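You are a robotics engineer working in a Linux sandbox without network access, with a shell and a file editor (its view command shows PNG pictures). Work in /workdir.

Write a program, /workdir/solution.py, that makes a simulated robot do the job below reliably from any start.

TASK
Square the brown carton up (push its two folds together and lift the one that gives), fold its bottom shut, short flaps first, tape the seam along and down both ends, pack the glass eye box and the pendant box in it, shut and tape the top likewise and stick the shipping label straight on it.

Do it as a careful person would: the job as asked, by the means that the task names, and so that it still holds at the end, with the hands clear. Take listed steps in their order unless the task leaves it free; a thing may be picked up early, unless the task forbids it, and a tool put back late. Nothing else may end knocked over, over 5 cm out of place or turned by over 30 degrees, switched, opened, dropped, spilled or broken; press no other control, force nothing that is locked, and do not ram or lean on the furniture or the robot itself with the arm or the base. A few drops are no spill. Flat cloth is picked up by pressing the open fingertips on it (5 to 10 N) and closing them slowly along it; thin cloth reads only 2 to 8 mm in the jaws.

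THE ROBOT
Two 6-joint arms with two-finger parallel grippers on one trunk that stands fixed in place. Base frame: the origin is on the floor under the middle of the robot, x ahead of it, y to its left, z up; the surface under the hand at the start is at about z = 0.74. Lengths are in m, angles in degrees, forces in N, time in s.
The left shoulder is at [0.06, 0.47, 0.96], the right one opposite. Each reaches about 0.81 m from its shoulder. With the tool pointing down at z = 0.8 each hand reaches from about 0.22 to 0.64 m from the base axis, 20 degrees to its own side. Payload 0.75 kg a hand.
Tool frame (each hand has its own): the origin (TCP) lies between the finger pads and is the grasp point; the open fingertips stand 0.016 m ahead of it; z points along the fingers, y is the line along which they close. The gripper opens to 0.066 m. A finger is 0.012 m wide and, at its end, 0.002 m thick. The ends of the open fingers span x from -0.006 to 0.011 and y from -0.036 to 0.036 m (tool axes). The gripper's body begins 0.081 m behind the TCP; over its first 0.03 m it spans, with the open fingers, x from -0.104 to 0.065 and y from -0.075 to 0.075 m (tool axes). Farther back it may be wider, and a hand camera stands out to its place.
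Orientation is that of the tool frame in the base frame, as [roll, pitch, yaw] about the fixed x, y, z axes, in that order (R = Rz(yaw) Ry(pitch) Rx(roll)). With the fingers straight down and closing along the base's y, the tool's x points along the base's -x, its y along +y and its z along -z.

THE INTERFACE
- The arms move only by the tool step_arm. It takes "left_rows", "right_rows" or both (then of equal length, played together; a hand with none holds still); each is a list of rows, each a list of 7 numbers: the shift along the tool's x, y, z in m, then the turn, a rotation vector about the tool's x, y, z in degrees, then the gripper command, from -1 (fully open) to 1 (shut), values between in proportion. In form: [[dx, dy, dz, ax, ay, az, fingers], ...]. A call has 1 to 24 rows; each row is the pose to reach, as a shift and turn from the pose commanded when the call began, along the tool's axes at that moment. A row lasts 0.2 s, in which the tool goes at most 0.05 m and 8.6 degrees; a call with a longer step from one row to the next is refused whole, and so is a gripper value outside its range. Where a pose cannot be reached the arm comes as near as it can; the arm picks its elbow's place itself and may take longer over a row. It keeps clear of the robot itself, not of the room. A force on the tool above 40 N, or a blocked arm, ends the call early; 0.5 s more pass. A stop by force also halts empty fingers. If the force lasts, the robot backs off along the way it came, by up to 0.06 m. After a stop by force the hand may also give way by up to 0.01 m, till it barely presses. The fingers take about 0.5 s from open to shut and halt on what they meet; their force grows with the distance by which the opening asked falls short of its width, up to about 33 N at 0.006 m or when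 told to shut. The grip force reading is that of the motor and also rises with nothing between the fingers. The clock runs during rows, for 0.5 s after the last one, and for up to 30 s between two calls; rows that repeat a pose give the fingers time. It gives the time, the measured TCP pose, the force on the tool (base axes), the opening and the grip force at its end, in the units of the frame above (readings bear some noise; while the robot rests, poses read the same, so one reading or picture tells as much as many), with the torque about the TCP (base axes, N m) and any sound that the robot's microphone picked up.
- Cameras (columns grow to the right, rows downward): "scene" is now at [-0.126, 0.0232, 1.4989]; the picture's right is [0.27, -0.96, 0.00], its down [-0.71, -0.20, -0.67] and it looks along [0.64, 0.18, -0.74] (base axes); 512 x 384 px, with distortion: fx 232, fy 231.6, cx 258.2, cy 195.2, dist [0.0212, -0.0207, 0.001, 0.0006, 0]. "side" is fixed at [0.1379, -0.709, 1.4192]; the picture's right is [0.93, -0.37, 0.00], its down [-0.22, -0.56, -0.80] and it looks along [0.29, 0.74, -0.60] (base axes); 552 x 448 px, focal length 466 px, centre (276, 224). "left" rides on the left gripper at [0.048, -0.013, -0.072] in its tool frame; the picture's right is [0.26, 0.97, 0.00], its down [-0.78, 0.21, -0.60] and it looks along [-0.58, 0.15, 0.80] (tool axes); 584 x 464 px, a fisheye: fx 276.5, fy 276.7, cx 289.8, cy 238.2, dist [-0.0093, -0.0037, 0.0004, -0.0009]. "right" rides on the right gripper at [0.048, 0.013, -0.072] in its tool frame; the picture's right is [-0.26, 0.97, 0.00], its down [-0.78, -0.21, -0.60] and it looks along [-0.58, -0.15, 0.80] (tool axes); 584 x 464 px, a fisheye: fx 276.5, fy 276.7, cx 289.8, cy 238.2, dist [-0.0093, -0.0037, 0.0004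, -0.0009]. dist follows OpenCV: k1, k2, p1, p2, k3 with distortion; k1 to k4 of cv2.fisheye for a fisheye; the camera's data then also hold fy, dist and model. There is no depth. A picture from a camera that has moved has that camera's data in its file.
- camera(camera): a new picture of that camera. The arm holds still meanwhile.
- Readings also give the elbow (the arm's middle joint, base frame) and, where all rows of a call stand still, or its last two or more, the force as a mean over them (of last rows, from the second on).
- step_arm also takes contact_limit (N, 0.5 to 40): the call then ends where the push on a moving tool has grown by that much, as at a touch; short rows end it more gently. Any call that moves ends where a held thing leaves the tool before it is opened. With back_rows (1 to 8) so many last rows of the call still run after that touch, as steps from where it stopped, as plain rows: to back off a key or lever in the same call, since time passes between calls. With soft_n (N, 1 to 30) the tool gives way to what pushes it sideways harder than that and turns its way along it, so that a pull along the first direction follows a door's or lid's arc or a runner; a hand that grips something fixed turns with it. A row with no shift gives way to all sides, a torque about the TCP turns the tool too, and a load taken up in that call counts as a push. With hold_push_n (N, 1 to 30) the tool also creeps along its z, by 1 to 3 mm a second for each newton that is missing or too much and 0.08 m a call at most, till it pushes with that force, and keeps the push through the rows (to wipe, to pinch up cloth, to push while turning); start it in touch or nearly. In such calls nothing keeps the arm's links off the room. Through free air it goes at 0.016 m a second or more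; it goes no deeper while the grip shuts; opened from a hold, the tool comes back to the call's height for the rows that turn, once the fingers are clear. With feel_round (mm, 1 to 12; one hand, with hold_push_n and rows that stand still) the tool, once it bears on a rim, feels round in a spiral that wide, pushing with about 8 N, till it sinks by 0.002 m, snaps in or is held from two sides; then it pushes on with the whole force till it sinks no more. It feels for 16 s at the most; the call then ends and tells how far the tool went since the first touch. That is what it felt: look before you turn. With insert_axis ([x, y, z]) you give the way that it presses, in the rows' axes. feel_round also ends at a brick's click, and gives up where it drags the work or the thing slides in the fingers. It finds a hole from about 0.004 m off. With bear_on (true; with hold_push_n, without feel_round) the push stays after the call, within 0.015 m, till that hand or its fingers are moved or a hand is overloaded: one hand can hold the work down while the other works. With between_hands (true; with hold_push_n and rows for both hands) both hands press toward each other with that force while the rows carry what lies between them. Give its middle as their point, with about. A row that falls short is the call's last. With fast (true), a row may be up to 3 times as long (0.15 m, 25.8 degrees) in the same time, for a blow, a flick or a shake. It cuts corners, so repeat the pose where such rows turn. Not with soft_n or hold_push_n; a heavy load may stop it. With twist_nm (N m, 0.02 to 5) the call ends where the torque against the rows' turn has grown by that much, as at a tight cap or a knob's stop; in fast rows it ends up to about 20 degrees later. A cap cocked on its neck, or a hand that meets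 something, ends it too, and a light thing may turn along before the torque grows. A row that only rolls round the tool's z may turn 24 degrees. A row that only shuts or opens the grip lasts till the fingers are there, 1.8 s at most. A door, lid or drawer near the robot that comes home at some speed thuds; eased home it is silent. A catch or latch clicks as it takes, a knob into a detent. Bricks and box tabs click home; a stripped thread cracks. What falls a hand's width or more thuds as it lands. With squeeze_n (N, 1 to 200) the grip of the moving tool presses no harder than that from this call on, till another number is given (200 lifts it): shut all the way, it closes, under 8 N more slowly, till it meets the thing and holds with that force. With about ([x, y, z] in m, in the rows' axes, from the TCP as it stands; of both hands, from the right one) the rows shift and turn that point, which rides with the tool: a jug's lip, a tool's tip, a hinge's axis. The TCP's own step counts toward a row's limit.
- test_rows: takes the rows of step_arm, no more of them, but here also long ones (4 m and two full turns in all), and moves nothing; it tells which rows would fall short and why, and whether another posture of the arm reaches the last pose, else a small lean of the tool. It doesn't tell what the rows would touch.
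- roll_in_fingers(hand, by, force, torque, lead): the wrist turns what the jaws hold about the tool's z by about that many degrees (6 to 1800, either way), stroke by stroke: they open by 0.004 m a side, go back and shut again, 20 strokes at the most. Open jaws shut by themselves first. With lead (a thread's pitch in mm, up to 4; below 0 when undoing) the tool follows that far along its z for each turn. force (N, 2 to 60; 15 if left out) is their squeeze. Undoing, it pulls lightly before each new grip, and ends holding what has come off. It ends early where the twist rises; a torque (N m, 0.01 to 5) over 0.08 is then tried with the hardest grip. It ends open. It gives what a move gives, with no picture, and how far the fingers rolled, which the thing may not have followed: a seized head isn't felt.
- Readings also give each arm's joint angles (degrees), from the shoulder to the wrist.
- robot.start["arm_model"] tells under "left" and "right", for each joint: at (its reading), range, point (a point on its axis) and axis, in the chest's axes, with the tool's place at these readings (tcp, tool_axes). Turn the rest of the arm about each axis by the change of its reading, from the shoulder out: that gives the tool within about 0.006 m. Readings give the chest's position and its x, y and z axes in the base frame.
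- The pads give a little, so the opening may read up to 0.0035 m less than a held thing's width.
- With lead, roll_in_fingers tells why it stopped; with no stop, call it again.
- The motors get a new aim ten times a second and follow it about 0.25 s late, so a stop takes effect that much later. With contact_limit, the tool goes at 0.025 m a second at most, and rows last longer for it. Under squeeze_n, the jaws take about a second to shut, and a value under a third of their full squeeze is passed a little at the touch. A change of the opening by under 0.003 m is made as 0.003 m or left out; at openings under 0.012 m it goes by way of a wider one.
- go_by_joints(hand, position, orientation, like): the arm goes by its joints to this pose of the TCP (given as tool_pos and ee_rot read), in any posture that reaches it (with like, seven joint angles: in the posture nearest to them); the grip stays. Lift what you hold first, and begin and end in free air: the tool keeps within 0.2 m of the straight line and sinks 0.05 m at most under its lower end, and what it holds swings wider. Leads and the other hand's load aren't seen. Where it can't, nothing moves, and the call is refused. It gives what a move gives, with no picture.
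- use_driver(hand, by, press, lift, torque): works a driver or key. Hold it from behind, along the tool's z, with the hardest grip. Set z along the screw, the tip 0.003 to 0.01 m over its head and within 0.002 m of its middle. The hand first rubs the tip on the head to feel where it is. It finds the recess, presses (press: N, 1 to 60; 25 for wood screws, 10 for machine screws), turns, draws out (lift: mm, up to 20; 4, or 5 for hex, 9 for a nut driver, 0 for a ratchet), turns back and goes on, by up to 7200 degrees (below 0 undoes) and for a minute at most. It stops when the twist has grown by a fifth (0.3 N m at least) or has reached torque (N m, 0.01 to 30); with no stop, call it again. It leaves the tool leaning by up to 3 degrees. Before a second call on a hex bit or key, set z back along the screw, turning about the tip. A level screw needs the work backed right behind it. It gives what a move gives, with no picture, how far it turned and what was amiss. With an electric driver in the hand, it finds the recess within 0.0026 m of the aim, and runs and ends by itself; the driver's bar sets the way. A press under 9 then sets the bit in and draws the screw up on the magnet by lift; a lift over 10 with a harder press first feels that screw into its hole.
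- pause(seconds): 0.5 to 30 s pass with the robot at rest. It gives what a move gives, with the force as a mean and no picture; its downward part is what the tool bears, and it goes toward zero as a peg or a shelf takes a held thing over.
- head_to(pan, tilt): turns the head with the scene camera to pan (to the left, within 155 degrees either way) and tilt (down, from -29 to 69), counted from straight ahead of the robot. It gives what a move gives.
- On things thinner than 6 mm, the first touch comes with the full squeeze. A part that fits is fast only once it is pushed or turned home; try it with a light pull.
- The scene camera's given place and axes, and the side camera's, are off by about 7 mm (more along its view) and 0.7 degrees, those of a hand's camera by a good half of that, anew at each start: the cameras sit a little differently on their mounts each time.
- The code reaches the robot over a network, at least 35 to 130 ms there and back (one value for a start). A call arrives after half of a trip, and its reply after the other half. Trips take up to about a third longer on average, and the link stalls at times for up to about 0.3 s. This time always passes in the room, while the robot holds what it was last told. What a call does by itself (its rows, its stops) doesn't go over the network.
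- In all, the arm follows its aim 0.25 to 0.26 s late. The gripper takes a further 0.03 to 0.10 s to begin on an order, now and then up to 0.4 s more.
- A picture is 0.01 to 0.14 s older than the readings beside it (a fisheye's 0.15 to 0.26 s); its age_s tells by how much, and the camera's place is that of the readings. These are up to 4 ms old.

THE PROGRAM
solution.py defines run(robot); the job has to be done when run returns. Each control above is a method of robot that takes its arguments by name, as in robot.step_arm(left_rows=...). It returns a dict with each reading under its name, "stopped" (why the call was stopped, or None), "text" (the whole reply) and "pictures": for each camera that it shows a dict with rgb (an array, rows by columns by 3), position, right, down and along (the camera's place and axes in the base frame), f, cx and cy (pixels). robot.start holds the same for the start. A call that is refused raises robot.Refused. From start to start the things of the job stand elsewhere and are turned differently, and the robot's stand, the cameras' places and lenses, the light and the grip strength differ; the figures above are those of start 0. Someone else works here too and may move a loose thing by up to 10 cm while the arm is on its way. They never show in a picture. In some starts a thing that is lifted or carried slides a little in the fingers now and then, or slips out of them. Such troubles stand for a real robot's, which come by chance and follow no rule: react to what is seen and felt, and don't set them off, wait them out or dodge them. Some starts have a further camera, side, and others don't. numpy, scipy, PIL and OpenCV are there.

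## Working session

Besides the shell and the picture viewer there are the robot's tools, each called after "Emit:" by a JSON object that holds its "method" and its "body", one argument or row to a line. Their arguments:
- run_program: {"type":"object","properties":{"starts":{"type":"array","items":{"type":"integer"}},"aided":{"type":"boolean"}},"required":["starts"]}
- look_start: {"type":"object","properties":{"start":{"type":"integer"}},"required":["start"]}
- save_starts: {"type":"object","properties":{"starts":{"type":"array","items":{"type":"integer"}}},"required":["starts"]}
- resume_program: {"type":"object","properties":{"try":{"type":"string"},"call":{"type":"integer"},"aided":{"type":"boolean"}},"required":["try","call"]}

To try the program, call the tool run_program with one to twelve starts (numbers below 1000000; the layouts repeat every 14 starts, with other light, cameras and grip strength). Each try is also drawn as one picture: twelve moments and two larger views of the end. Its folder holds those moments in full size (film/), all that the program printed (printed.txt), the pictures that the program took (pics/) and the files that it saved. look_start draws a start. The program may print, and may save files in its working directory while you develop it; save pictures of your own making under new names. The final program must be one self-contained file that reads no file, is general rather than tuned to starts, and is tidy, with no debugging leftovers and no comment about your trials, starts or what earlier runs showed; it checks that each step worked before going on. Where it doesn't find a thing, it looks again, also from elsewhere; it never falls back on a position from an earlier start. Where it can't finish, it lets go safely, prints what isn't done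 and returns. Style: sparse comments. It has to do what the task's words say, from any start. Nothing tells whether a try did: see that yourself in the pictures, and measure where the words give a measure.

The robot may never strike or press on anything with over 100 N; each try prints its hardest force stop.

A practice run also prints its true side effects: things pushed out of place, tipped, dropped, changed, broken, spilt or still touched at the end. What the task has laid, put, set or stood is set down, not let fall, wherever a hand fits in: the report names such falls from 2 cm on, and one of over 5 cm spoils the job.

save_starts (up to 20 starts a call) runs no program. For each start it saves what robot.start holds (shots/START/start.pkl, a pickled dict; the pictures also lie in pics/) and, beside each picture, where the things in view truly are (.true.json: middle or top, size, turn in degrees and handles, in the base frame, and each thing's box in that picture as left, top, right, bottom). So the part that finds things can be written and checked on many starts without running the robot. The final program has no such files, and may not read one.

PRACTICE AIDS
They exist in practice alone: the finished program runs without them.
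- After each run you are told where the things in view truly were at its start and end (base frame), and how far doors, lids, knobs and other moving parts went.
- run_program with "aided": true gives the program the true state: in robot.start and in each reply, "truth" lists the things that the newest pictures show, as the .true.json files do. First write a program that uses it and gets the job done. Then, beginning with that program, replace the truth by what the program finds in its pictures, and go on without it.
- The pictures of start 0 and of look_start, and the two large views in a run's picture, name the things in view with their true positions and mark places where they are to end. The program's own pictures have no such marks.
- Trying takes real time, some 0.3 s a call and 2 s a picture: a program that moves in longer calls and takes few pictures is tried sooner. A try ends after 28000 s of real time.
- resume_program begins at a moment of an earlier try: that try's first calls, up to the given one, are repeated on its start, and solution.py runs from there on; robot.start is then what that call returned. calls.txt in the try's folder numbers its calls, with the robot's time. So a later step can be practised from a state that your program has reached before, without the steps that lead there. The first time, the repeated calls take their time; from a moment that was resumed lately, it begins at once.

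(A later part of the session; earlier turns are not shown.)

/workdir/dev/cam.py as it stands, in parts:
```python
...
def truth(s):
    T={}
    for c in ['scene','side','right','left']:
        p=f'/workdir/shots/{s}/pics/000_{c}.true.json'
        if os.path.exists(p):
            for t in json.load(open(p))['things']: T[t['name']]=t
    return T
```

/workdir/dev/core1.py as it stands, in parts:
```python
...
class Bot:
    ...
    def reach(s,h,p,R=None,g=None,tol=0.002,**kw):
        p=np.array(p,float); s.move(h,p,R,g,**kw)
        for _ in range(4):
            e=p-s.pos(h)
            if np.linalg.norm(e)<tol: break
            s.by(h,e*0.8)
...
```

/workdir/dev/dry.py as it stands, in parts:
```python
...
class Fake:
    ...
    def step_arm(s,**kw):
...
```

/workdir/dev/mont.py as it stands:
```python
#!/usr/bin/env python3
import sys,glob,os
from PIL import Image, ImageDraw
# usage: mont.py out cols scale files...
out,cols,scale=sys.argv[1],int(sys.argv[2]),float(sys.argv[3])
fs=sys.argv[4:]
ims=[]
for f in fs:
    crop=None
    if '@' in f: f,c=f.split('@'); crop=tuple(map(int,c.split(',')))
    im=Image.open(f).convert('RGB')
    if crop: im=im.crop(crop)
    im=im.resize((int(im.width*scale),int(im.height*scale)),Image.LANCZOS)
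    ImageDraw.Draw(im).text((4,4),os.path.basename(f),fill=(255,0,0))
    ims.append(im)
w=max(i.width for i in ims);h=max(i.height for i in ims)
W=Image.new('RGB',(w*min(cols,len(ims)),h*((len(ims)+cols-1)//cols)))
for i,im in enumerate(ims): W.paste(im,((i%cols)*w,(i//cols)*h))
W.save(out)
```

```bash
cd /workdir && python3 dev/mont.py tmp/m.png 4 1.2 $(for i in 0 1 2 3 4 5 6 7 8 9 10 11 12 13; do echo shots/$i/pics/000_scene.png@170,90,490,330; done); sed -n '/^def run/,$p' runs/049_start1/solution.py; cat runs/034_start1/log.txt | cut -c1-150
```

```text
def run(robot):
    b=Bot(robot,CAL[1],'/workdir/runs/046_start1/cut.pkl'); c,az,Q=cframe(b); b.G=(G0,GI)
    holder(b,c,az,10,0.03); holder(b,c,az,10); be=88
    P=lambda u,z:c+Q@[u,-0.009,z]
    def to(u,z,be=88,**k): b.move('right',*byroller(b,P(u,z),az,be),**k)
    def view(t): to(HU+0.075,-0.05); b.look('side'); log('VIEW',t)
    to(HU+0.05,0.03); to(HU+0.025,-0.068); to(HU+RR-0.03,-0.068,step=0.008); to(HU+RR-0.03,-0.06,step=0.004); view('static')
    to(HU+RR+0.025,-0.068); to(HU+RR-0.022,-0.068,step=0.048); view('tap')
    to(HU+RR+0.025,-0.025); to(HU+RR-0.022,-0.025,step=0.048); view('tap2')
    to(HU+0.03,0.02); to(HU-0.015,0.02); to(HU-0.015,-0.002,step=0.008); b.look('side'); holder(b,c,az,45,-0.006); to(0.01,-0.002,step=0.012)
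    b.by('left',Q@[-0.02,0,0.03]); b.by('left',Q@[-0.14,0,0.02]); to(-0.1,-0.002,98,step=0.012,turn=1.5); to(-0.115,0.006,100); to(-0.145,0.006,102)
    for z in (-0.005,-0.015,-0.025,-0.035):
        to(-0.145,z,105); log('roller',Q.T@(roller(b)-c))
        if 'snap' in sounds(b): break
    to(-0.145,0.06,100); b.by('right',[0,-0.02,0.02]); b.look('side')
_run=run
def run(robot):
    if type(robot).__name__=='Fake': return _run(robot)
    try: _run(robot)
    except Exception as e:
        import traceback; log('ERROR',repr(e),[f.lineno for f in traceback.extract_tb(e.__traceback__)])
69 206 l [0.419 0.08  0.983] e [ 3  6 -1] [0 1 1] F [-6  3 -1] w 49.4
69 206 r [ 0.429 -0.212  0.983] e [ 1 -4 -4] [0 1 0] F [ 2  0 -2] w 49.4
70 208 l [0.399 0.069 0.987] e [ 5  6 -5] [0 1 1] F [ 5 -5  1] w 49.4
70 208 r [ 0.419 -0.202  0.987] e [ 0 -4 -4] [0 1 0] F [3 2 0] w 49.4
71 210 l [0.399 0.069 0.987] e [ 1  2 -3] [0 1 0] F [ 2 -3  0] w 2.7
71 210 r [ 0.419 -0.202  0.987] e [-3  0 -2] [1 1 0] F [2 5 1] w 2.7
72 212 l [0.415 0.059 0.988] e [-2  2 -2] [0 1 0] F [-4  2 -2] w 2.3
72 212 r [ 0.435 -0.22   0.991] e [-4  2 -1] [1 0 1] F [-2  2 -2] w 2.7
73 213 l [0.415 0.062 0.981] e [0 1 0] [0 1 0] F [ 6 -7  2] w 2.3
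73 213 r [ 0.435 -0.22   0.985] e [-3  0  2] [1 0 0] F [1 2 2] w 2.7
74 217 r [ 0.433 -0.161  0.987] e [0 0 0] [0 0 0] F [3 5 3] w 2.7
75 219 r [ 0.433 -0.161  0.987] e [ 0 -4 -2] [0 0 0] F [2 3 0] w 52.4
76 220 r [ 0.397 -0.144  1.032] e [ 0 -3 -4] [0 0 0] F [ 1  0 -2] w 52.4
TRUTH 77 pre ([0.298, -0.084, 0.878], -86.0, 90) lb=-30 fb=0 kb=-0 rb=18 lt=1 ft=1 kt=1 rt=0 lw=88 kw=92 rw=88
    [ 0.3925 -0.0805  0.921 ] -86
78 222 r [ 0.382 -0.181  1.068] e [ 1 -4 -4] [0 0 0] F [4 2 2] w 52.4
79 224 r [ 0.383 -0.197  1.002] e [-1 -4 -2] [0 0 0] F [3 2 0] w 0.0
80 227 r [ 0.381 -0.118  0.93 ] e [ 6 -6  4] [ 1 -1 -1] F [-2 -4  2] w 0.0
TRUTH 81 R90 ([0.301, -0.082, 0.876], -85.0, 90) lb=-30 fb=0 kb=-2 rb=92 lt=1 ft=0 kt=2 rt=0 lw=88 kw=92 rw=88
    [ 0.395  -0.0775  0.919 ] -85
82 228 l [0.414 0.059 0.988] e [ 4  7 -1] [0 1 1] F [-5  4 -2] w 52.4
83 229 l [0.412 0.097 1.034] e [ 7  6 -5] [0 1 1] F [ 5 -4  1] w 52.4
TRUTH 84 Lfree ([0.301, -0.082, 0.876], -85.0, 90) lb=-21 fb=0 kb=-2 rb=92 lt=1 ft=0 kt=2 rt=0 lw=88 kw=92 rw=88
    [ 0.395  -0.0775  0.919 ] -85
85 233 l [0.363 0.112 1.038] e [ 5  5 -5] [0 1 1] F [ 4 -2  0] w 0.0
86 234 l [0.373 0.091 0.981] e [4 7 0] [0 1 0] F [1 0 2] w 0.0
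87 238 l [ 0.381 -0.011  0.926] e [ 8  3 13] [-1  0  1] F [ 3 -4  8] w 0.0
TRUTH 88 L90 ([0.3, -0.082, 0.876], -85.0, 90) lb=82 fb=0 kb=-2 rb=92 lt=1 ft=1 kt=1 rt=0 lw=88 kw=92 rw=88
    [ 0.3945 -0.0765  0.919 ] -85
SAVED short call 88
[ 0.0462 -0.0143 -0.0019]
89 239 r [ 0.384 -0.114  0.927] e [ 4 -6  2] [ 0  0 -1] F [-4 -5  2] w 0.0
90 241 (l [ 0.381 -0.011  0.926] e [6 4 6] [-1  0  1] F [0 0 6] w 0.0
90 241 r [ 0.378 -0.081  0.927] e [ 7 -8  3] [ 0  0 -1] F [-4 -7  2] w 65.0
91 242 l [0.378 0.028 0.956] e [ 6  6 -4] [0 1 1] F [ 3 -4 -1] w 0.0
92 243 l [0.374 0.068 0.996] e [ 5  6 -5] [0 1 1] F [ 4 -3 -1] w 0.0
TRUTH 93 straddle ([0.301, -0.068, 0.876], -86.0, 90) lb=91 fb=0 kb=-2 rb=98 lt=1 ft=0 kt=2 rt=0 lw=88 kw=92 rw=88
    [ 0.3955 -0.0645  0.919 ] -86
94 245 l [0.512 0.09  0.991] e [ 4 10 -5] [0 1 1] F [-5  3  0] w 0.0
95 246 l [0.515 0.031 0.988] e [ 1  6 -4] [0 1 0] F [-5  3  0] w 0.0
96 250 l [0.418 0.022 0.932] e [6 5 8] [-1  0  1] F [2 0 6] w 0.0
96 250 (r [ 0.378 -0.081  0.927] e [ 1 -2  3] [0 0 0] F [-1 -3  5] w 65.0
TRUTH 97 K90 ([0.295, -0.067, 0.876], -84.0, 90) lb=91 fb=0 kb=89 rb=98 lt=1 ft=3 kt=-0 rt=0 lw=88 kw=92 rw=88
    [ 0.389  -0.0595  0.919 ] -84
SAVED K call 97
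98 251 r [ 0.382 -0.121  0.957] e [ 2 -3 -4] [ 0  0 -1] F [4 3 1] w 66.1
99 252 r [ 0.444 -0.094  0.96 ] e [ 1 -4 -2] [0 0 0] F [-5 -4 -1] w 66.1
100 254 r [ 0.444 -0.094  0.928] e [ 4 -3 12] [ 1 -1  0] F [ 2  2 18] w 66.1
101 255 l [0.411 0.086 0.992] e [ 4  6 -5] [0 1 0] F [ 4 -2  0] w 0.0
TRUTH 102 pressed ([0.296, -0.073, 0.876], -83.0, 90) lb=90 fb=-0 kb=90 rb=90 lt=1 ft=0 kt=2 rt=0 lw=88 kw=92 rw=88
    [ 0.3905 -0.063   0.919 ] -83
103 257 l [0.245 0.065 0.994] e [ 5  5 -3] [0 1 1] F [ 1 -4  0] w 0.0
104 258 l [0.253 0.    0.994] e [ 4  7 -1] [0 1 1] F [-1  3 -1] w 0.0
105 262 l [0.358 0.013 0.931] e [-4 -2  8] [-1  0  0] F [-2 -1  6] w 0.0
TRUTH 106 F90 ([0.305, -0.072, 0.876], -88.0, 90) lb=90 fb=89 kb=90 rb=90 lt=1 ft=0 kt=2 rt=0 lw=92 kw=88 rw=92
    [ 0.399  -0.0645  0.919 ] -88
SAVED F call 106
107 263 l [0.371 0.013 0.925] e [-9 -5 13] [-1  1 -1] F [-8  6 12] w 0.0
107 263 (r [ 0.444 -0.094  0.928] e [10 -6 12] [ 1 -2  0] F [ 5  2 12] w 65.7
108 265 l [0.396 0.014 0.925] e [-5 -4 13] [-1  1  0] F [-8  6 12] w 65.7
109 267 r [ 0.407 -0.155  0.998] e [ 1 -3 -4] [0 0 0] F [4 2 0] w 66.1
TRUTH 110 held ([0.307, -0.071, 0.876], -91.0, 90) lb=90 fb=90 kb=90 rb=90 lt=1 ft=-1 kt=3 rt=0 lw=92 kw=88 rw=92
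    [ 0.4015 -0.069   0.919 ] -91
SAVED held call 110
```

View /workdir/tmp/m.png

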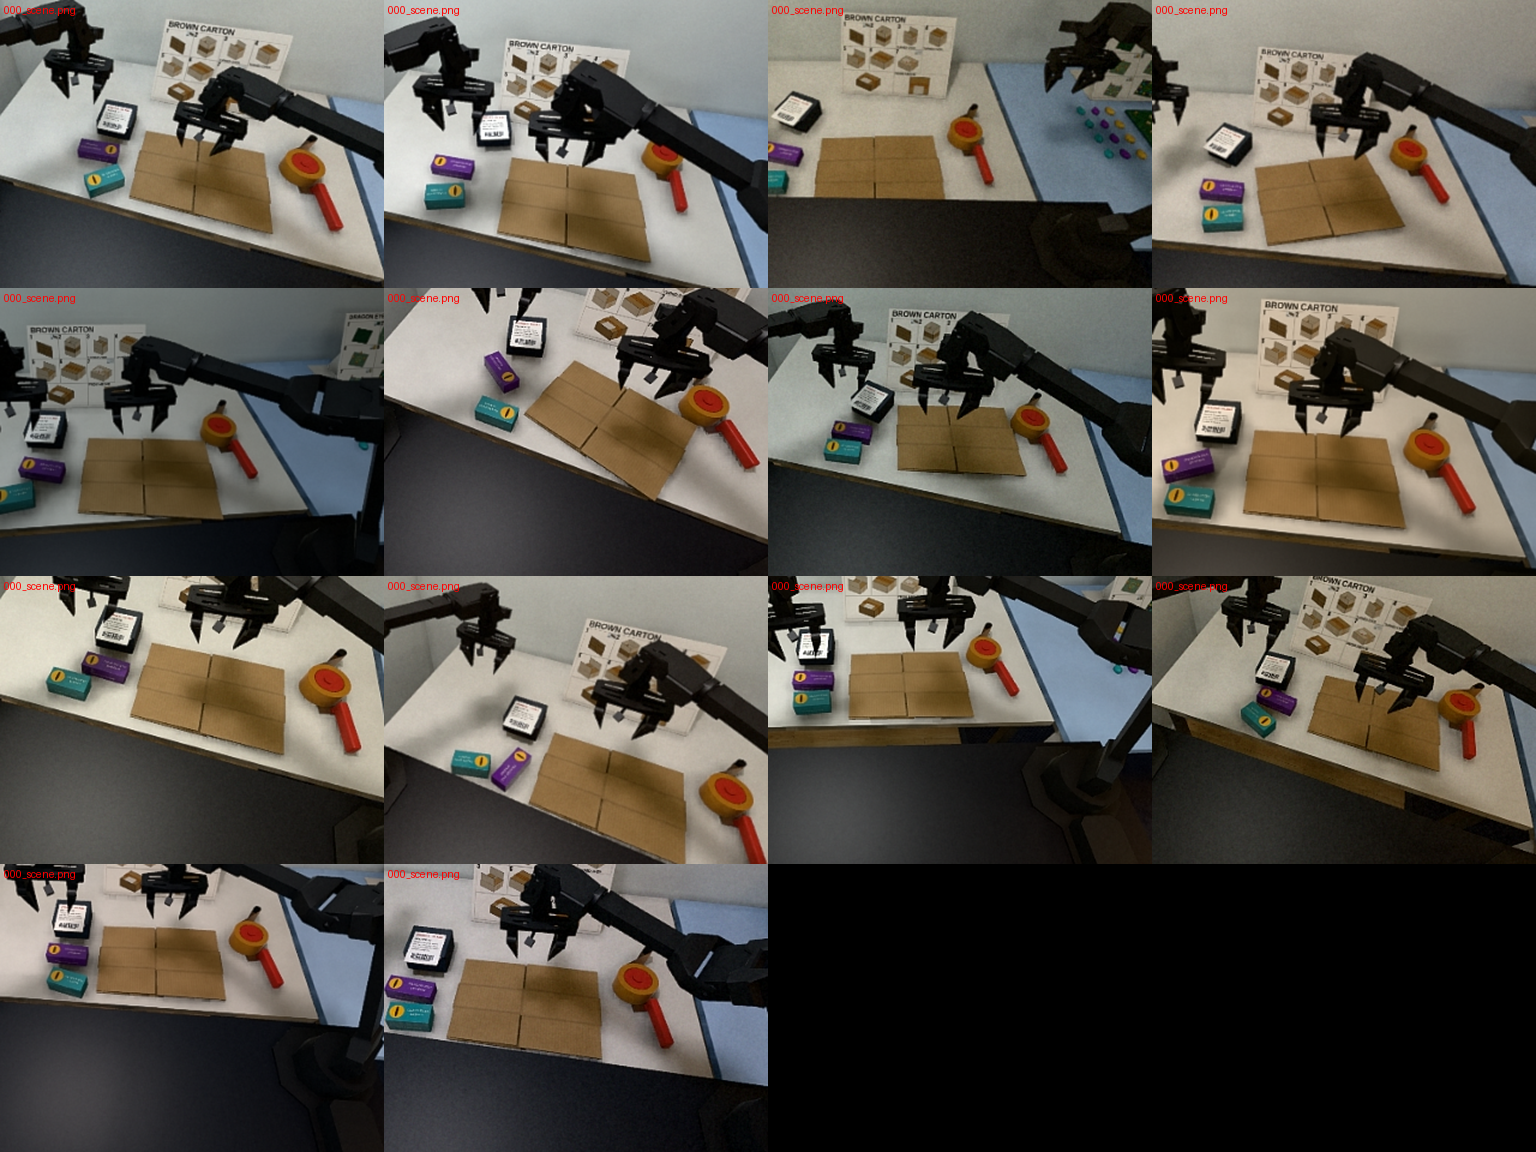

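```bash
mkdir -p /workdir/src && cd /workdir/src && cat > a_geo.py <<'EOF'
"""Squares up a flat carton, shuts and tapes its bottom, packs it, shuts and tapes its top and labels it."""
from dataclasses import dataclass, field, replace

import cv2
import numpy as np
from scipy import ndimage
from scipy.optimize import least_squares
from scipy.spatial.transform import Rotation

X, Y, Z = np.eye(3)
SIDE = {'left': 1.0, 'right': -1.0}
TABLE = 0.74
OPEN, SHUT = -1.0, 1.0


class Trouble(Exception):
    """A step did not work."""


# ---------------------------------------------------------------- geometry

def unit(v):
    return np.asarray(v, float) / np.linalg.norm(v)


def turn(vector):
    return Rotation.from_rotvec(vector, degrees=True).as_matrix()


def rot(axis, angle):
    x, y, z = unit(axis)
    k = np.array([[0, -z, y], [z, 0, -x], [-y, x, 0]])
    return np.eye(3) + sin(angle) * k + (1 - cos(angle)) * k @ k


def rotvec(R):
    return Rotation.from_matrix(R).as_rotvec(degrees=True)


def sin(angle):
    return np.sin(np.radians(angle))


def cos(angle):
    return np.cos(np.radians(angle))


def heading(v):
    return np.degrees(np.arctan2(v[1], v[0]))


def wrap(angle, period=360, around=0):
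    return (angle - around + period / 2) % period - period / 2 + around


def mix(a, b, t):
    return np.asarray(a) * (1 - t) + np.asarray(b) * t


def frame(z, y):
    z = unit(z)
    y = unit(y - z * (y @ z))
    return np.c_[np.cross(y, z), y, z]


def tool(az, tilt, roll=0):
    """Fingers down, then swung by tilt toward the heading az."""
    return rot(Z, az) @ rot(Y, 180 - tilt) @ rot(Z, roll)


TIP = np.array([0.0025, 0, 0.016])


def by_tip(point, R, grip=None):
    return point - R @ TIP, R, grip


def jaws(width):
    return 1 - width / 0.033


# ---------------------------------------------------------------- the arms

LIMITS = np.array([[-175, 175], [-104, 70], [2, 178], [-175, 175], [-105, 126], [-175, 175.0]])
UPPER_ARM, FOREARM, HAND = np.array([0.05955, 0, 0.3]), 0.3, 0.1997


def shoulder(hand):
    return np.array([0.06, 0.47 * SIDE[hand], 0.96])


def forward(hand, q):
    """Tool position and orientation, elbow and wrist at the joint angles q."""
    s = -SIDE[hand]
    upper = rot(Z, s * q[0]) @ rot(Y, q[1])
    fore = upper @ rot(Y, q[2])
    R = fore @ rot(Z, s * q[3]) @ rot(Y, q[4]) @ rot(Z, s * q[5])
    elbow = shoulder(hand) + upper @ UPPER_ARM
    wrist = elbow + FOREARM * fore[:, 2]
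    return wrist + HAND * R[:, 2], R, elbow, wrist


def inverse(hand, p, R):
    """Joint angles with the wrist bent downward, or None out of reach."""
    s = -SIDE[hand]
    w = p - HAND * R[:, 2] - shoulder(hand)
    a, crank = np.linalg.norm(UPPER_ARM), np.arctan2(UPPER_ARM[0], UPPER_ARM[2])
    c = (w @ w - a * a - FOREARM ** 2) / (2 * a * FOREARM)
    if abs(c) > 1:
        return None
    bend = np.arccos(c)
    lift = np.arctan2(np.hypot(w[0], w[1]), w[2]) - np.arctan2(FOREARM * np.sin(bend), a + FOREARM * c) - crank
    az = np.arctan2(w[1], w[0])
    M = (rot(Z, np.degrees(az)) @ rot(Y, np.degrees(lift + bend + crank))).T @ R
    return np.degrees([s * az, lift, bend + crank, s * np.arctan2(M[1, 2], M[0, 2]),
                       np.arccos(np.clip(M[2, 2], -1, 1)), s * np.arctan2(M[2, 1], -M[2, 0])])


def joint_margin(q):
    return -99 if q is None else min((q - LIMITS[:, 0]).min(), (LIMITS[:, 1] - q).min(), q[4] - 2)


def box_points(low, high, gap):
    grid = [np.linspace(a, b, int(np.ceil((b - a) / gap)) + 1) for a, b in zip(low, high)]
    P = np.stack(np.meshgrid(*grid), -1).reshape(-1, 3)
    return P[(np.isclose(P, low) | np.isclose(P, high)).any(1)]


def box_distance(P, centre, R, size):
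    d = np.abs((P - centre) @ R) - np.asarray(size) / 2
    return np.linalg.norm(np.maximum(d, 0), axis=-1) + np.minimum(d.max(-1), 0)


# Rail, motor, the two cameras and the wrist, in tool millimetres.
HAND_PARTS = [((-28, -75, -94), (25, 75, -67)), ((-38, -30, -132), (15, 30, -94)), ((-125, -25, -130), (-60, 25, -85)),
              ((40, -28, -88), (65, 28, -66)), ((-22, -22, -200), (22, 22, -132))]
HAND_BODY = np.vstack([box_points(low, high, 20) for low, high in HAND_PARTS]) / 1000


def hand_points(p, R, grip):
    fingers = [(x, side * (16.5 * (1 - grip) + y), 16 - 61 * t) for t in np.linspace(0, 1, 6) for side in (-1, 1)
               for x in np.linspace(-3.5 - 23.5 * t, 8.5 + 21.5 * t, 3) for y in (0, 2 + 25 * t)]
    return p + np.vstack([HAND_BODY, np.array(fingers) / 1000]) @ R.T

EOF
cat > b_rig.py <<'EOF'

class Arm:
    """One arm: its calibration, the pose aimed at and the command that stands for it."""

    def __init__(self, name):
        self.name = name
        self.cal = np.zeros(15)  # joint offsets, camera turn, camera shift and shoulder shift, in degrees and mm
        self.slack = np.zeros(6)
        self.grip = OPEN
        self.sent_is_exact = False

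    def read(self, reply):
        key = self.name + '_'
        self.q = np.delete(reply[key + 'joint angles'], 2)
        R = Rotation.from_euler('xyz', reply[key + 'ee_rot'], degrees=True).as_matrix()
        self.reading = np.array(reply[key + 'tool_pos']), R
        self.width = reply[key + 'width']
        self.force = np.array(reply[key + 'ft_force'])

    def true_pose(self):
        p, R = forward(self.name, self.q + self.cal[:6])[:2]
        p0, R0 = forward(self.name, self.q)[:2]
        return self.reading[0] + p - p0 + self.cal[12:] / 1000, R @ R0.T @ self.reading[1]

    def tip(self):
        p, R = self.true_pose()
        return p + R @ TIP

    def aim_here(self):
        self.p, self.R = self.true_pose()
        self.sent, self.sent_is_exact = self.reading, False

    def joints(self, p, R):
        q = inverse(self.name, p - self.cal[12:] / 1000, R)
        return None if q is None else q - self.cal[:6]

    def pose(self, q):
        p, R = forward(self.name, q + self.cal[:6])[:2]
        return p + self.cal[12:] / 1000, R

    def commands(self, path):
        """Leads each pose by what the joints will lose to their weight and friction."""
        last, slack, out = self.joints(self.p, self.R), self.slack, []
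        for p, R, grip in path:
            q = self.joints(p, R)
            if joint_margin(q) < 0:
                raise Trouble(f'the {self.name} hand cannot reach {np.round(p, 3)}')
            if last is not None:
                slack = np.clip(slack + (q - last) / 0.15, -1, 1)
            last = q
            tcp, _, elbow, wrist = forward(self.name, q)
            load = sum(w * np.hypot(*(a - shoulder(self.name))[:2]) for w, a in ((8.8, elbow), (8.8, wrist), (4.9, tcp)))
            lead = slack * [0.18, 0.23 + 0.06 * load, 0.52, 0.27, 0.27, 0.2] - [0, 0.15 + 0.1 * load, 0.5, 0, 0, 0]
            out.append((*forward(self.name, q + lead)[:2], grip, slack))
        return out

    def complete(self, p=None, R=None, grip=None):
        return self.p if p is None else np.array(p, float), self.R if R is None else R, self.grip if grip is None else grip


class Rig:
    """Moves the arms in true base coordinates."""

    def __init__(self, robot):
        self.robot = robot
        self.arms = {name: Arm(name) for name in SIDE}
        self.left, self.right = self.arms['left'], self.arms['right']
        self.heard = ''
        self.take(robot.start)
        for arm in self.arms.values():
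            arm.aim_here()

    def take(self, reply):
        for arm in self.arms.values():
            arm.read(reply)
        self.heard += ' '.join(line for line in reply['text'].split('\n') if line.startswith('heard'))
        return reply

    def pause(self, seconds):
        self.take(self.robot.pause(seconds=seconds))

    def resync(self, hand):
        """After a stop the command is known only roughly; a move by joints sets it anew."""
        arm = self.arms[hand]
        if not arm.sent_is_exact:
            p, R = arm.sent
            angles = Rotation.from_matrix(R).as_euler('xyz', degrees=True)
            try:
                self.take(self.robot.go_by_joints(hand=hand, position=list(p), orientation=list(angles),
                                                  like=list(np.insert(arm.q, 2, 0))))
                arm.sent_is_exact = True
            except self.robot.Refused:
                pass

    def play(self, paths, **options):
        """Runs lists of (position, orientation, grip); tells whether a contact_limit ended them."""
        count = max(map(len, paths.values()))
        paths = {h: [self.arms[h].complete(*pose) for pose in path + path[-1:] * (count - len(path))]
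                 for h, path in paths.items()}
        plans = {h: self.arms[h].commands(path) for h, path in paths.items()}
        self.heard = ''
        for first in range(0, count, 24):
            last, rows = min(first + 24, count), {}
            for h, plan in plans.items():
                p0, R0 = self.arms[h].sent
                rows[h + '_rows'] = [[*(R0.T @ (p - p0)), *rotvec(R0.T @ R), float(g)] for p, R, g, _ in plan[first:last]]
            why = self.take(self.robot.step_arm(**rows, **options))['stopped']
            for h, plan in plans.items():
                arm = self.arms[h]
                if why:
                    self.after_stop(arm, why, plan[first:last])
                else:
                    arm.p, arm.R, arm.grip = paths[h][last - 1]
                    arm.sent, arm.slack = plan[last - 1][:2], plan[last - 1][3]
            if why and "row's line" not in why:
                raise Trouble(why)
            if why:
                return True
        return False

    @staticmethod
    def after_stop(arm, why, plan):
        before = [arm.sent] + plan
        arm.aim_here()
        row = min(int(why.split('row ')[1].split()[0].strip(':,')), len(plan)) if 'row ' in why else len(plan)
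        end, R, arm.grip, arm.slack = plan[row - 1]
        if "row's line" in why:
            start = before[row - 1][0]
            d = end - start
            arm.sent = start + d * ((arm.reading[0] - start) @ d) / (d @ d + 1e-12), R

    def line(self, step=0.032, swing=6, hold=0, options=None, **targets):
        """Straight moves of one or both hands; parts of a target that are None stay as they are."""
        ends = {h: self.arms[h].complete(*target) for h, target in targets.items()}
        turns = {h: rotvec(R @ self.arms[h].R.T) for h, (_, R, _) in ends.items()}
        count = 1 + int(max(max(np.linalg.norm(ends[h][0] - self.arms[h].p) / step, np.linalg.norm(turns[h]) / swing)
                            for h in ends))
        times = [*np.arange(1, count + 1) / count, *[1] * hold]
        return self.play({h: [(mix(self.arms[h].p, p, t), turn(turns[h] * t) @ self.arms[h].R, grip) for t in times]
                          for h, (p, _, grip) in ends.items()}, **(options or {}))

    def move(self, hand, pose, step=0.032, swing=6, hold=0, **options):
        return self.line(step, swing, hold, options, **{hand: pose})

    def shift(self, hand, by, **more):
        return self.move(hand, (self.arms[hand].p + by,), **more)

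    def grip(self, hold=3, **grips):
        self.line(hold=hold, **{hand: (None, None, grip) for hand, grip in grips.items()})

    def follow(self, hand, path):
        self.move(hand, path[0])
        self.play({hand: path[1:]})

    def settle(self, hand, pose, within=0.002, **more):
        """Moves there and then takes up what error is left."""
        self.move(hand, pose, **more)
        for _ in range(3):
            error = pose[0] - self.arms[hand].true_pose()[0]
            if np.linalg.norm(error) < within:
                break
            self.shift(hand, 0.8 * error)

    def travel(self, **targets):
        """Long moves through free air, with the joints turning evenly."""
        ways, count = {}, 1
        for h, target in targets.items():
            self.resync(h)
            arm = self.arms[h]
            p, R, grip = arm.complete(*target)
            start, end = arm.joints(arm.p, arm.R), arm.joints(p, R)
            if joint_margin(end) < 0:
                raise Trouble(f'the {h} hand cannot reach {np.round(p, 3)}')
            ways[h] = arm.q if start is None else start, end, grip
            poses = [arm.pose(mix(*ways[h][:2], t)) for t in np.linspace(0, 1, 11)]
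            for a, b in zip(poses, poses[1:]):
                rows = max(np.linalg.norm(a[0] - b[0]) / 0.035, np.linalg.norm(rotvec(a[1].T @ b[1])) / 6.5)
                count = max(count, 1 + int(10 * rows), 1 + int(np.abs(end - ways[h][0]).max() / 9))
        self.play({h: [(*self.arms[h].pose(mix(start, end, i / count)), grip) for i in range(1, count + 1)]
                   for h, (start, end, grip) in ways.items()})

EOF
cd /workdir; grep -h "stopped\|STOP\|left the tool\|blocked" runs/*/log.txt | sed 's/.* w [0-9.]*//' | sort | uniq -c | sort -rn | head; cat tmp/lay.py; python3 - <<'EOF'
import sys; sys.path.insert(0,'/workdir/dev')
from cam import *
for s in range(14):
    T=truth(s); print(s,[(k.split()[-2][:3],T[k]['centre'][:2],T[k]['yaw']) for k in ('brown carton','glass eye box','pendant box','shipping label','red tape gun') if k in T])
print(set(k for s in range(14) for k in truth(s)))
EOF
```

```text
      2  stopped in row 17 (right hand): TOUCH
      2  stopped in row 11 (right hand): TOUCH
      1 {'stopped': None, 'text': 'every row is in reach', 'every row is in reach': '', 'truth': [{'name': 'brown carton', 'centre': [0.412, -0.028, 0.742], 'size': [0.21, 0.086, 0.004], 'yaw': -90.0, 'tilt': 0, 'foot_top_z': [0.74, 0.743]}, {'name': 'glass eye box', 'centre': [0.297, 0.156, 0.765], 'size': [0.11, 0.055, 0.05], 'yaw': -52.0, 'tilt': 0, 'foot_top_z': [0.74, 0.79]}, {'name': 'brown carton inside', 'top': [0.375, -0.028, 0.836], 'size': [0.198, 0.173], 'yaw': -90.0}, {'name': 'pendant box', 'centre': [0.402, 0.206, 0.76], 'size': [0.13, 0.052, 0.04], 'yaw': 94.0, 'tilt': 0, 'foot_top_z': [0.74, 0.78]}, {'name': 'shipping label', 'centre': [0.51, 0.18, 0.815], 'size': [0.092, 0.114, 0.0], 'yaw': -90.0, 'tilt': 0, 'foot_top_z': [0.814, 0.816]}, {'name':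 'label feeder', 'centre': [0.536, 0.18, 0.777], 'size': [0.12, 0.118, 0.075], 'yaw': -90.0, 'tilt': 0, 'foot_top_z': [0.74, 0.815]}, {'name': 'brown carton back top flap', 'centre': [0.502, -0.212, 0.752], 'handles': [[0.541, -0.212, 0.752]], 'moves': 'turns', 'axis': [0.0, 1.0, 0.0], 'pivot': [0.455, -0.212, 0.752], 'now': 0.0, 'shut_open': [90.0, 0.0]}, {'name': 'brown carton right top flap', 'centre': [0.498, -0.225, 0.745], 'handles': [[0.537, -0.225, 0.745]], 'moves': 'turns', 'axis': [0.0, -1.0, 0.03], 'pivot': [0.451, -0.225, 0.745], 'now': -0.0, 'shut_open': [90.0, 0.0]}, {'name': 'brown carton back wall', 'centre': [0.412, -0.212, 0.752], 'moves': 'turns', 'axis': [-1.0, 0.0, 0.0], 'pivot': [0.412, -0.317, 0.75], 'now': 178.0, 'shut_open': [90.0, 0.0]}, {'name': 'brown carton right wall', 'centre': [0.412, -0.225, 0.745], 'moves': 'turns', 'axis': [-1.0, 0.0, 0.0], 'pivot': [0.412, -0.133, 0.743], 'now': 2.0, 'shut_open': [90.0, 0.0]}, {'name': 'red tape gun', 'centre': [0.474, -0.426, 0.769], 'size': [0.307, 0.125, 0.058], 'yaw': 10.0, 'tilt': 0, 'foot_top_z': [0.74, 0.798], 'handles': [[0.385, -0.459, 0.769]]}, {'name': 'brown carton back bottom flap', 'centre': [0.322, -0.212, 0.752], 'handles': [[0.283, -0.246, 0.752]], 'moves': 'turns', 'axis': [0.0, -1.0, 0.0], 'pivot': [0.369, -0.212, 0.752], 'now': 0.0, 'shut_open': [90.0, 0.0]}, {'name': 'brown carton right bottom flap', 'centre': [0.326, -0.225, 0.745], 'handles': [[0.287, -0.195, 0.744]], 'moves': 'turns', 'axis': [0.0, 1.0, -0.03], 'pivot': [0.373, -0.225, 0.745], 'now': -0.0, 'shut_open': [90.0, 0.0]}, {'name': 'brown carton left top flap', 'centre': [0.498, -0.015, 0.749], 'handles': [[0.537, -0.015, 0.749]], 'moves': 'turns', 'axis': [0.0, 1.0, -0.03], 'pivot': [0.451, -0.015, 0.749], 'now': 0.0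, 'shut_open': [90.0, 0.0]}, {'name': 'brown carton front top flap', 'centre': [0.502, -0.028, 0.742], 'handles': [[0.541, -0.028, 0.742]], 'moves': 'turns', 'axis': [0.0, -1.0, 0.0], 'pivot': [0.455, -0.028, 0.742], 'now': 0.0, 'shut_open': [90.0, 0.0]}], 'pictures': {}}
      1 {'stopped': None, 'text': 'every row is in reach', 'every row is in reach': '', 'truth': [{'name': 'brown carton', 'centre': [0.408, -0.042, 0.742], 'size': [0.21, 0.086, 0.004], 'yaw': -76.0, 'tilt': 0, 'foot_top_z': [0.74, 0.743]}, {'name': 'glass eye box', 'centre': [0.307, 0.154, 0.765], 'size': [0.11, 0.055, 0.05], 'yaw': -81.0, 'tilt': 0, 'foot_top_z': [0.74, 0.79]}, {'name': 'brown carton inside', 'top': [0.372, -0.051, 0.836], 'size': [0.198, 0.173], 'yaw': -76.0}, {'name': 'pendant box', 'centre': [0.402, 0.176, 0.76], 'size': [0.13, 0.052, 0.04], 'yaw': -92.0, 'tilt': 0, 'foot_top_z': [0.74, 0.78]}, {'name': 'shipping label', 'centre': [0.559, 0.195, 0.815], 'size': [0.092, 0.114, 0.0], 'yaw': -115.0, 'tilt': 0, 'foot_top_z': [0.814, 0.816]}, {'name': 'brown carton back top flap', 'centre': [0.539, -0.201, 0.752], 'handles': [[0.576, -0.192, 0.752]], 'moves': 'turns', 'axis': [-0.23, 0.97, 0.0], 'pivot': [0.493, -0.212, 0.752], 'now': 0.0, 'shut_open': [90.0, 0.0]}, {'name': 'brown carton back wall', 'centre': [0.451, -0.222, 0.752], 'moves': 'turns', 'axis': [-0.97, -0.23, 0.0], 'pivot': [0.476, -0.324, 0.75], 'now': 178.0, 'shut_open': [90.0, 0.0]}, {'name': 'label feeder', 'centre': [0.583, 0.184, 0.777], 'size': [0.12, 0.118, 0.075], 'yaw': -115.0, 'tilt': 0, 'foot_top_z': [0.74, 0.815]}, {'name': 'brown carton back bottom flap', 'centre': [0.364, -0.243, 0.752], 'handles': [[0.334, -0.285, 0.752]], 'moves': 'turns', 'axis': [0.23, -0.97, 0.0], 'pivot': [0.409, -0.232, 0.752], 'now':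 0.0, 'shut_open': [90.0, 0.0]}, {'name': 'red tape gun', 'centre': [0.574, -0.44, 0.769], 'size': [0.307, 0.125, 0.058], 'yaw': 9.0, 'tilt': 0, 'foot_top_z': [0.74, 0.798], 'handles': [[0.485, -0.472, 0.769]]}, {'name': 'leaflet', 'centre': [0.8, -0.092, 0.873], 'size': [0.42, 0.193, 0.265], 'yaw': -95.0, 'tilt': 0, 'foot_top_z': [0.74, 1.005]}], 'pictures': {}}
      1 {'stopped': None, 'text': 'every row is in reach', 'every row is in reach': '', 'truth': [{'name': 'brown carton', 'centre': [0.39, -0.009, 0.742], 'size': [0.21, 0.086, 0.004], 'yaw': -88.0, 'tilt': 0, 'foot_top_z': [0.74, 0.743]}, {'name': 'glass eye box', 'centre': [0.313, 0.257, 0.765], 'size': [0.11, 0.055, 0.05], 'yaw': 107.0, 'tilt': 0, 'foot_top_z': [0.74, 0.79]}, {'name': 'brown carton inside', 'top': [0.352, -0.01, 0.836], 'size': [0.198, 0.173], 'yaw': -88.0}, {'name': 'pendant box', 'centre': [0.423, 0.271, 0.76], 'size': [0.13, 0.052, 0.04], 'yaw': -88.0, 'tilt': 0, 'foot_top_z': [0.74, 0.78]}, {'name': 'shipping label', 'centre': [0.579, 0.175, 0.815], 'size': [0.092, 0.114, 0.0], 'yaw': -74.0, 'tilt': 0, 'foot_top_z': [0.814, 0.816]}, {'name': 'brown carton left bottom flap', 'centre': [0.303, 0.001, 0.749], 'handles': [[0.265, -0.03, 0.75]], 'moves': 'turns', 'axis': [0.03, -1.0, 0.03], 'pivot': [0.35, 0.003, 0.749], 'now': 0.0, 'shut_open': [90.0, 0.0]}, {'name': 'brown carton front bottom flap', 'centre': [0.299, -0.012, 0.742], 'handles': [[0.26, 0.021, 0.742]], 'moves': 'turns', 'axis': [-0.03, 1.0, 0.0], 'pivot': [0.346, -0.01, 0.742], 'now': 0.0, 'shut_open': [90.0, 0.0]}, {'name': 'brown carton left wall', 'centre': [0.389, 0.004, 0.749], 'moves': 'turns', 'axis': [-1.0, -0.03, 0.0], 'pivot': [0.392, -0.088, 0.75], 'now': 2.0, 'shut_open': [90.0, 0.0]}, {'name': 'brown carton back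 bottom flap', 'centre': [0.306, -0.197, 0.752], 'handles': [[0.269, -0.232, 0.752]], 'moves': 'turns', 'axis': [0.03, -1.0, 0.0], 'pivot': [0.353, -0.195, 0.752], 'now': 0.0, 'shut_open': [90.0, 0.0]}, {'name': 'brown carton back wall', 'centre': [0.396, -0.193, 0.752], 'moves': 'turns', 'axis': [-1.0, -0.03, 0.0], 'pivot': [0.4, -0.298, 0.75], 'now': 178.0, 'shut_open': [90.0, 0.0]}, {'name': 'brown carton left top flap', 'centre': [0.475, 0.007, 0.749], 'handles': [[0.514, 0.008, 0.749]], 'moves': 'turns', 'axis': [-0.03, 1.0, -0.03], 'pivot': [0.428, 0.005, 0.749], 'now': 0.0, 'shut_open': [90.0, 0.0]}, {'name': 'brown carton front top flap', 'centre': [0.48, -0.005, 0.742], 'handles': [[0.518, -0.004, 0.742]], 'moves': 'turns', 'axis': [0.03, -1.0, 0.0], 'pivot': [0.433, -0.007, 0.742], 'now': 0.0, 'shut_open': [90.0, 0.0]}, {'name': 'brown carton back top flap', 'centre': [0.486, -0.19, 0.752], 'handles': [[0.524, -0.189, 0.752]], 'moves': 'turns', 'axis': [-0.03, 1.0, 0.0], 'pivot': [0.439, -0.192, 0.752], 'now': 0.0, 'shut_open': [90.0, 0.0]}, {'name': 'label feeder', 'centre': [0.604, 0.182, 0.777], 'size': [0.12, 0.118, 0.075], 'yaw': -74.0, 'tilt': 0, 'foot_top_z': [0.74, 0.815]}], 'pictures': {}}
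      1 {'stopped': None, 'text': "right hand would fall short: row 2 (row 2: the arm would meet the robot's body; short by 0.05 m and 0.0 degrees; no clear posture reaches the last pose from here)", 'right hand would fall short': "row 2 (row 2: the arm would meet the robot's body; short by 0.05 m and 0.0 degrees; no clear posture reaches the last pose from here)", 'truth': [{'name': 'brown carton', 'centre': [0.39, -0.009, 0.742], 'size': [0.21, 0.086, 0.004], 'yaw': -88.0, 'tilt': 0, 'foot_top_z': [0.74, 0.743]}, {'name': 'glass eye box', 'centre': [0.313, 0.257, 0.765], 'size': [0.11, 0.055, 0.05], 'yaw': 107.0, 'tilt': 0, 'foot_top_z': [0.74, 0.79]}, {'name': 'brown carton inside', 'top': [0.352, -0.01, 0.836], 'size': [0.198, 0.173], 'yaw': -88.0}, {'name': 'pendant box', 'centre': [0.423, 0.271, 0.76], 'size': [0.13, 0.052, 0.04], 'yaw': -88.0, 'tilt': 0, 'foot_top_z': [0.74, 0.78]}, {'name': 'shipping label', 'centre': [0.579, 0.175, 0.815], 'size': [0.092, 0.114, 0.0], 'yaw': -74.0, 'tilt': 0, 'foot_top_z': [0.814, 0.816]}, {'name': 'brown carton left bottom flap', 'centre': [0.303, 0.001, 0.749], 'handles': [[0.265, -0.03, 0.75]], 'moves': 'turns', 'axis': [0.03, -1.0, 0.03], 'pivot': [0.35, 0.003, 0.749], 'now': 0.0, 'shut_open': [90.0, 0.0]}, {'name': 'brown carton front bottom flap', 'centre': [0.299, -0.012, 0.742], 'handles': [[0.26, 0.021, 0.742]], 'moves': 'turns', 'axis': [-0.03, 1.0, 0.0], 'pivot': [0.346, -0.01, 0.742], 'now': 0.0, 'shut_open': [90.0, 0.0]}, {'name': 'brown carton left wall', 'centre': [0.389, 0.004, 0.749], 'moves': 'turns', 'axis': [-1.0, -0.03, 0.0], 'pivot': [0.392, -0.088, 0.75], 'now': 2.0, 'shut_open': [90.0, 0.0]}, {'name': 'brown carton back bottom flap', 'centre': [0.306, -0.197, 0.752], 'handles': [[0.269, -0.232, 0.752]], 'moves':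 'turns', 'axis': [0.03, -1.0, 0.0], 'pivot': [0.353, -0.195, 0.752], 'now': 0.0, 'shut_open': [90.0, 0.0]}, {'name': 'brown carton back wall', 'centre': [0.396, -0.193, 0.752], 'moves': 'turns', 'axis': [-1.0, -0.03, 0.0], 'pivot': [0.4, -0.298, 0.75], 'now': 178.0, 'shut_open': [90.0, 0.0]}, {'name': 'brown carton left top flap', 'centre': [0.475, 0.007, 0.749], 'handles': [[0.514, 0.008, 0.749]], 'moves': 'turns', 'axis': [-0.03, 1.0, -0.03], 'pivot': [0.428, 0.005, 0.749], 'now': 0.0, 'shut_open': [90.0, 0.0]}, {'name': 'brown carton front top flap', 'centre': [0.48, -0.005, 0.742], 'handles': [[0.518, -0.004, 0.742]], 'moves': 'turns', 'axis': [0.03, -1.0, 0.0], 'pivot': [0.433, -0.007, 0.742], 'now': 0.0, 'shut_open': [90.0, 0.0]}, {'name': 'brown carton back top flap', 'centre': [0.486, -0.19, 0.752], 'handles': [[0.524, -0.189, 0.752]], 'moves': 'turns', 'axis': [-0.03, 1.0, 0.0], 'pivot': [0.439, -0.192, 0.752], 'now': 0.0, 'shut_open': [90.0, 0.0]}, {'name': 'label feeder', 'centre': [0.604, 0.182, 0.777], 'size': [0.12, 0.118, 0.075], 'yaw': -74.0, 'tilt': 0, 'foot_top_z': [0.74, 0.815]}], 'pictures': {}}
      1 {'stopped': None, 'text': "right hand would fall short: row 2 (row 2: the arm would meet the robot's body; short by 0.021 m and 0.0 degrees; no clear posture reaches the last pose from here; it does with the tool turned by [0.0, 15.0, 0.0] degrees about the base axes)", 'right hand would fall short': "row 2 (row 2: the arm would meet the robot's body; short by 0.021 m and 0.0 degrees; no clear posture reaches the last pose from here; it does with the tool turned by [0.0, 15.0, 0.0] degrees about the base axes)", 'truth': [{'name': 'brown carton', 'centre': [0.39, -0.009, 0.742], 'size': [0.21, 0.086, 0.004], 'yaw': -88.0, 'tilt': 0, 'foot_top_z': [0.74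, 0.743]}, {'name': 'glass eye box', 'centre': [0.313, 0.257, 0.765], 'size': [0.11, 0.055, 0.05], 'yaw': 107.0, 'tilt': 0, 'foot_top_z': [0.74, 0.79]}, {'name': 'brown carton inside', 'top': [0.352, -0.01, 0.836], 'size': [0.198, 0.173], 'yaw': -88.0}, {'name': 'pendant box', 'centre': [0.423, 0.271, 0.76], 'size': [0.13, 0.052, 0.04], 'yaw': -88.0, 'tilt': 0, 'foot_top_z': [0.74, 0.78]}, {'name': 'shipping label', 'centre': [0.579, 0.175, 0.815], 'size': [0.092, 0.114, 0.0], 'yaw': -74.0, 'tilt': 0, 'foot_top_z': [0.814, 0.816]}, {'name': 'brown carton left bottom flap', 'centre': [0.303, 0.001, 0.749], 'handles': [[0.265, -0.03, 0.75]], 'moves': 'turns', 'axis': [0.03, -1.0, 0.03], 'pivot': [0.35, 0.003, 0.749], 'now': 0.0, 'shut_open': [90.0, 0.0]}, {'name': 'brown carton front bottom flap', 'centre': [0.299, -0.012, 0.742], 'handles': [[0.26, 0.021, 0.742]], 'moves': 'turns', 'axis': [-0.03, 1.0, 0.0], 'pivot': [0.346, -0.01, 0.742], 'now': 0.0, 'shut_open': [90.0, 0.0]}, {'name': 'brown carton left wall', 'centre': [0.389, 0.004, 0.749], 'moves': 'turns', 'axis': [-1.0, -0.03, 0.0], 'pivot': [0.392, -0.088, 0.75], 'now': 2.0, 'shut_open': [90.0, 0.0]}, {'name': 'brown carton back bottom flap', 'centre': [0.306, -0.197, 0.752], 'handles': [[0.269, -0.232, 0.752]], 'moves': 'turns', 'axis': [0.03, -1.0, 0.0], 'pivot': [0.353, -0.195, 0.752], 'now': 0.0, 'shut_open': [90.0, 0.0]}, {'name': 'brown carton back wall', 'centre': [0.396, -0.193, 0.752], 'moves': 'turns', 'axis': [-1.0, -0.03, 0.0], 'pivot': [0.4, -0.298, 0.75], 'now': 178.0, 'shut_open': [90.0, 0.0]}, {'name': 'brown carton left top flap', 'centre': [0.475, 0.007, 0.749], 'handles': [[0.514, 0.008, 0.749]], 'moves': 'turns', 'axis': [-0.03, 1.0, -0.03], 'pivot': [0.428, 0.005, 0.749], 'now': 0.0, 'shut_open':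 [90.0, 0.0]}, {'name': 'brown carton front top flap', 'centre': [0.48, -0.005, 0.742], 'handles': [[0.518, -0.004, 0.742]], 'moves': 'turns', 'axis': [0.03, -1.0, 0.0], 'pivot': [0.433, -0.007, 0.742], 'now': 0.0, 'shut_open': [90.0, 0.0]}, {'name': 'brown carton back top flap', 'centre': [0.486, -0.19, 0.752], 'handles': [[0.524, -0.189, 0.752]], 'moves': 'turns', 'axis': [-0.03, 1.0, 0.0], 'pivot': [0.439, -0.192, 0.752], 'now': 0.0, 'shut_open': [90.0, 0.0]}, {'name': 'label feeder', 'centre': [0.604, 0.182, 0.777], 'size': [0.12, 0.118, 0.075], 'yaw': -74.0, 'tilt': 0, 'foot_top_z': [0.74, 0.815]}], 'pictures': {}}
      1 SYNC right [ 0.4088 -0.3451  0.7331] stopped in row 3 (right hand): the force on the tool passed its limit at 47 N (the readings are from after the stop); the commanded pose is now the measured one
      1 SYNC right [ 0.3989 -0.3189  0.7326] stopped in row 9 (right hand): the force on the tool changed by as much as was asked; the commanded pose now lies on the row's line, as far along as the tool got
      1 SYNC right [ 0.3971 -0.2749  0.7592] stopped in row 5 (right hand): the force on the tool changed by as much as was asked; the commanded pose now lies on the row's line, as far along as the tool got
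import json,glob,numpy as np
def corners(t):
    a=np.radians(t['yaw']); R=np.array([[np.cos(a),-np.sin(a)],[np.sin(a),np.cos(a)]]); s=np.array(t['size'][:2])/2
    return np.array(t['centre'][:2])+np.array([[i,j] for i in np.linspace(-1,1,9) for j in np.linspace(-1,1,9)])*s@R.T
for s in range(14):
    T={}
    for f in glob.glob(f'/workdir/shots/{s}/pics/*.true.json'):
        for t in json.load(open(f))['things']: T[t['name']]=t
    o=f'{s:2d} '
    for n in ('brown carton','glass eye box','pendant box','label feeder','shipping label','red tape gun'):
        if n in T:
            t=T[n]; d=np.linalg.norm(corners(t)-[0.37,-0.04],axis=1).min()
            o+=f"| {t['centre'][0]:.2f} {t['centre'][1]:5.2f} {t['yaw']:4.0f} d{d*100:2.0f} "
        else: o+='| -- '
    print(o)
print({n:(T[n]['size']) for n in T if 'size' in T[n] and 'flap' not in n})
0 [('bro', [0.412, -0.028], -90.0), ('eye', [0.297, 0.156], -52.0), ('pen', [0.402, 0.206], 94.0), ('shi', [0.51, 0.18], -90.0)]
1 [('bro', [0.39, -0.009], -88.0), ('eye', [0.313, 0.257], 107.0), ('pen', [0.423, 0.271], -88.0), ('shi', [0.579, 0.175], -74.0)]
2 [('bro', [0.308, 0.085], -88.0), ('eye', [0.254, 0.326], -88.0), ('pen', [0.361, 0.31], -102.0), ('shi', [0.508, 0.294], -114.0), ('tap', [0.414, -0.314], 3.0)]
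3 [('bro', [0.408, -0.042], -76.0), ('eye', [0.307, 0.154], -81.0), ('pen', [0.402, 0.176], -92.0), ('shi', [0.559, 0.195], -115.0)]
4 [('bro', [0.392, -0.062], -97.0), ('eye', [0.315, 0.233], -82.0), ('pen', [0.407, 0.163], -105.0), ('shi', [0.53, 0.163], -98.0)]
5 [('bro', [0.437, -0.006], -107.0), ('eye', [0.294, 0.199], 90.0), ('pen', [0.446, 0.246], 51.0), ('shi', [0.575, 0.215], -75.0), ('tap', [0.519, -0.35], 32.0)]
6 [('bro', [0.439, -0.04], -80.0), ('eye', [0.301, 0.217], -85.0), ('pen', [0.383, 0.211], -89.0), ('shi', [0.496, 0.182], -110.0)]
7 [('bro', [0.412, -0.028], -90.0), ('eye', [0.28, 0.204], -91.0), ('pen', [0.386, 0.237], -66.0), ('shi', [0.51, 0.18], -90.0)]
8 [('bro', [0.412, -0.028], -90.0), ('eye', [0.313, 0.259], -91.0), ('pen', [0.4, 0.18], -93.0), ('shi', [0.51, 0.18], -90.0)]
9 [('bro', [0.362, -0.028], -90.0), ('eye', [0.26, 0.268], 105.0), ('pen', [0.298, 0.153], 164.0), ('shi', [0.46, 0.18], -90.0), ('tap', [0.424, -0.426], 10.0)]
10 [('bro', [0.446, -0.042], -91.0), ('eye', [0.362, 0.175], -86.0), ('pen', [0.45, 0.18], -93.0), ('shi', [0.56, 0.18], -90.0)]
11 [('bro', [0.502, -0.06], -90.0), ('eye', [0.341, 0.203], 64.0), ('pen', [0.44, 0.172], -98.0), ('shi', [0.533, 0.218], -90.0)]
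12 [('bro', [0.412, -0.028], -90.0), ('eye', [0.29, 0.163], -104.0), ('pen', [0.4, 0.18], -93.0), ('shi', [0.51, 0.18], -90.0), ('tap', [0.474, -0.426], 10.0)]
13 [('bro', [0.362, 0.072], -90.0), ('eye', [0.262, 0.275], -86.0), ('pen', [0.349, 0.3], -94.0), ('shi', [0.46, 0.28], -90.0), ('tap', [0.424, -0.326], 10.0)]
{'brown carton', 'brown carton inside', 'label feeder', 'brown carton right top flap', 'pendant box', 'brown carton left top flap', 'shipping label', 'brown carton back bottom flap', 'brown carton front top flap', 'brown carton right bottom flap', 'brown carton back wall', 'brown carton back top flap', 'brown carton front bottom flap', 'glass eye box', 'brown carton left wall', 'red tape gun', 'brown carton right wall', 'clay scale', 'brown carton left bottom flap', 'leaflet'}
```

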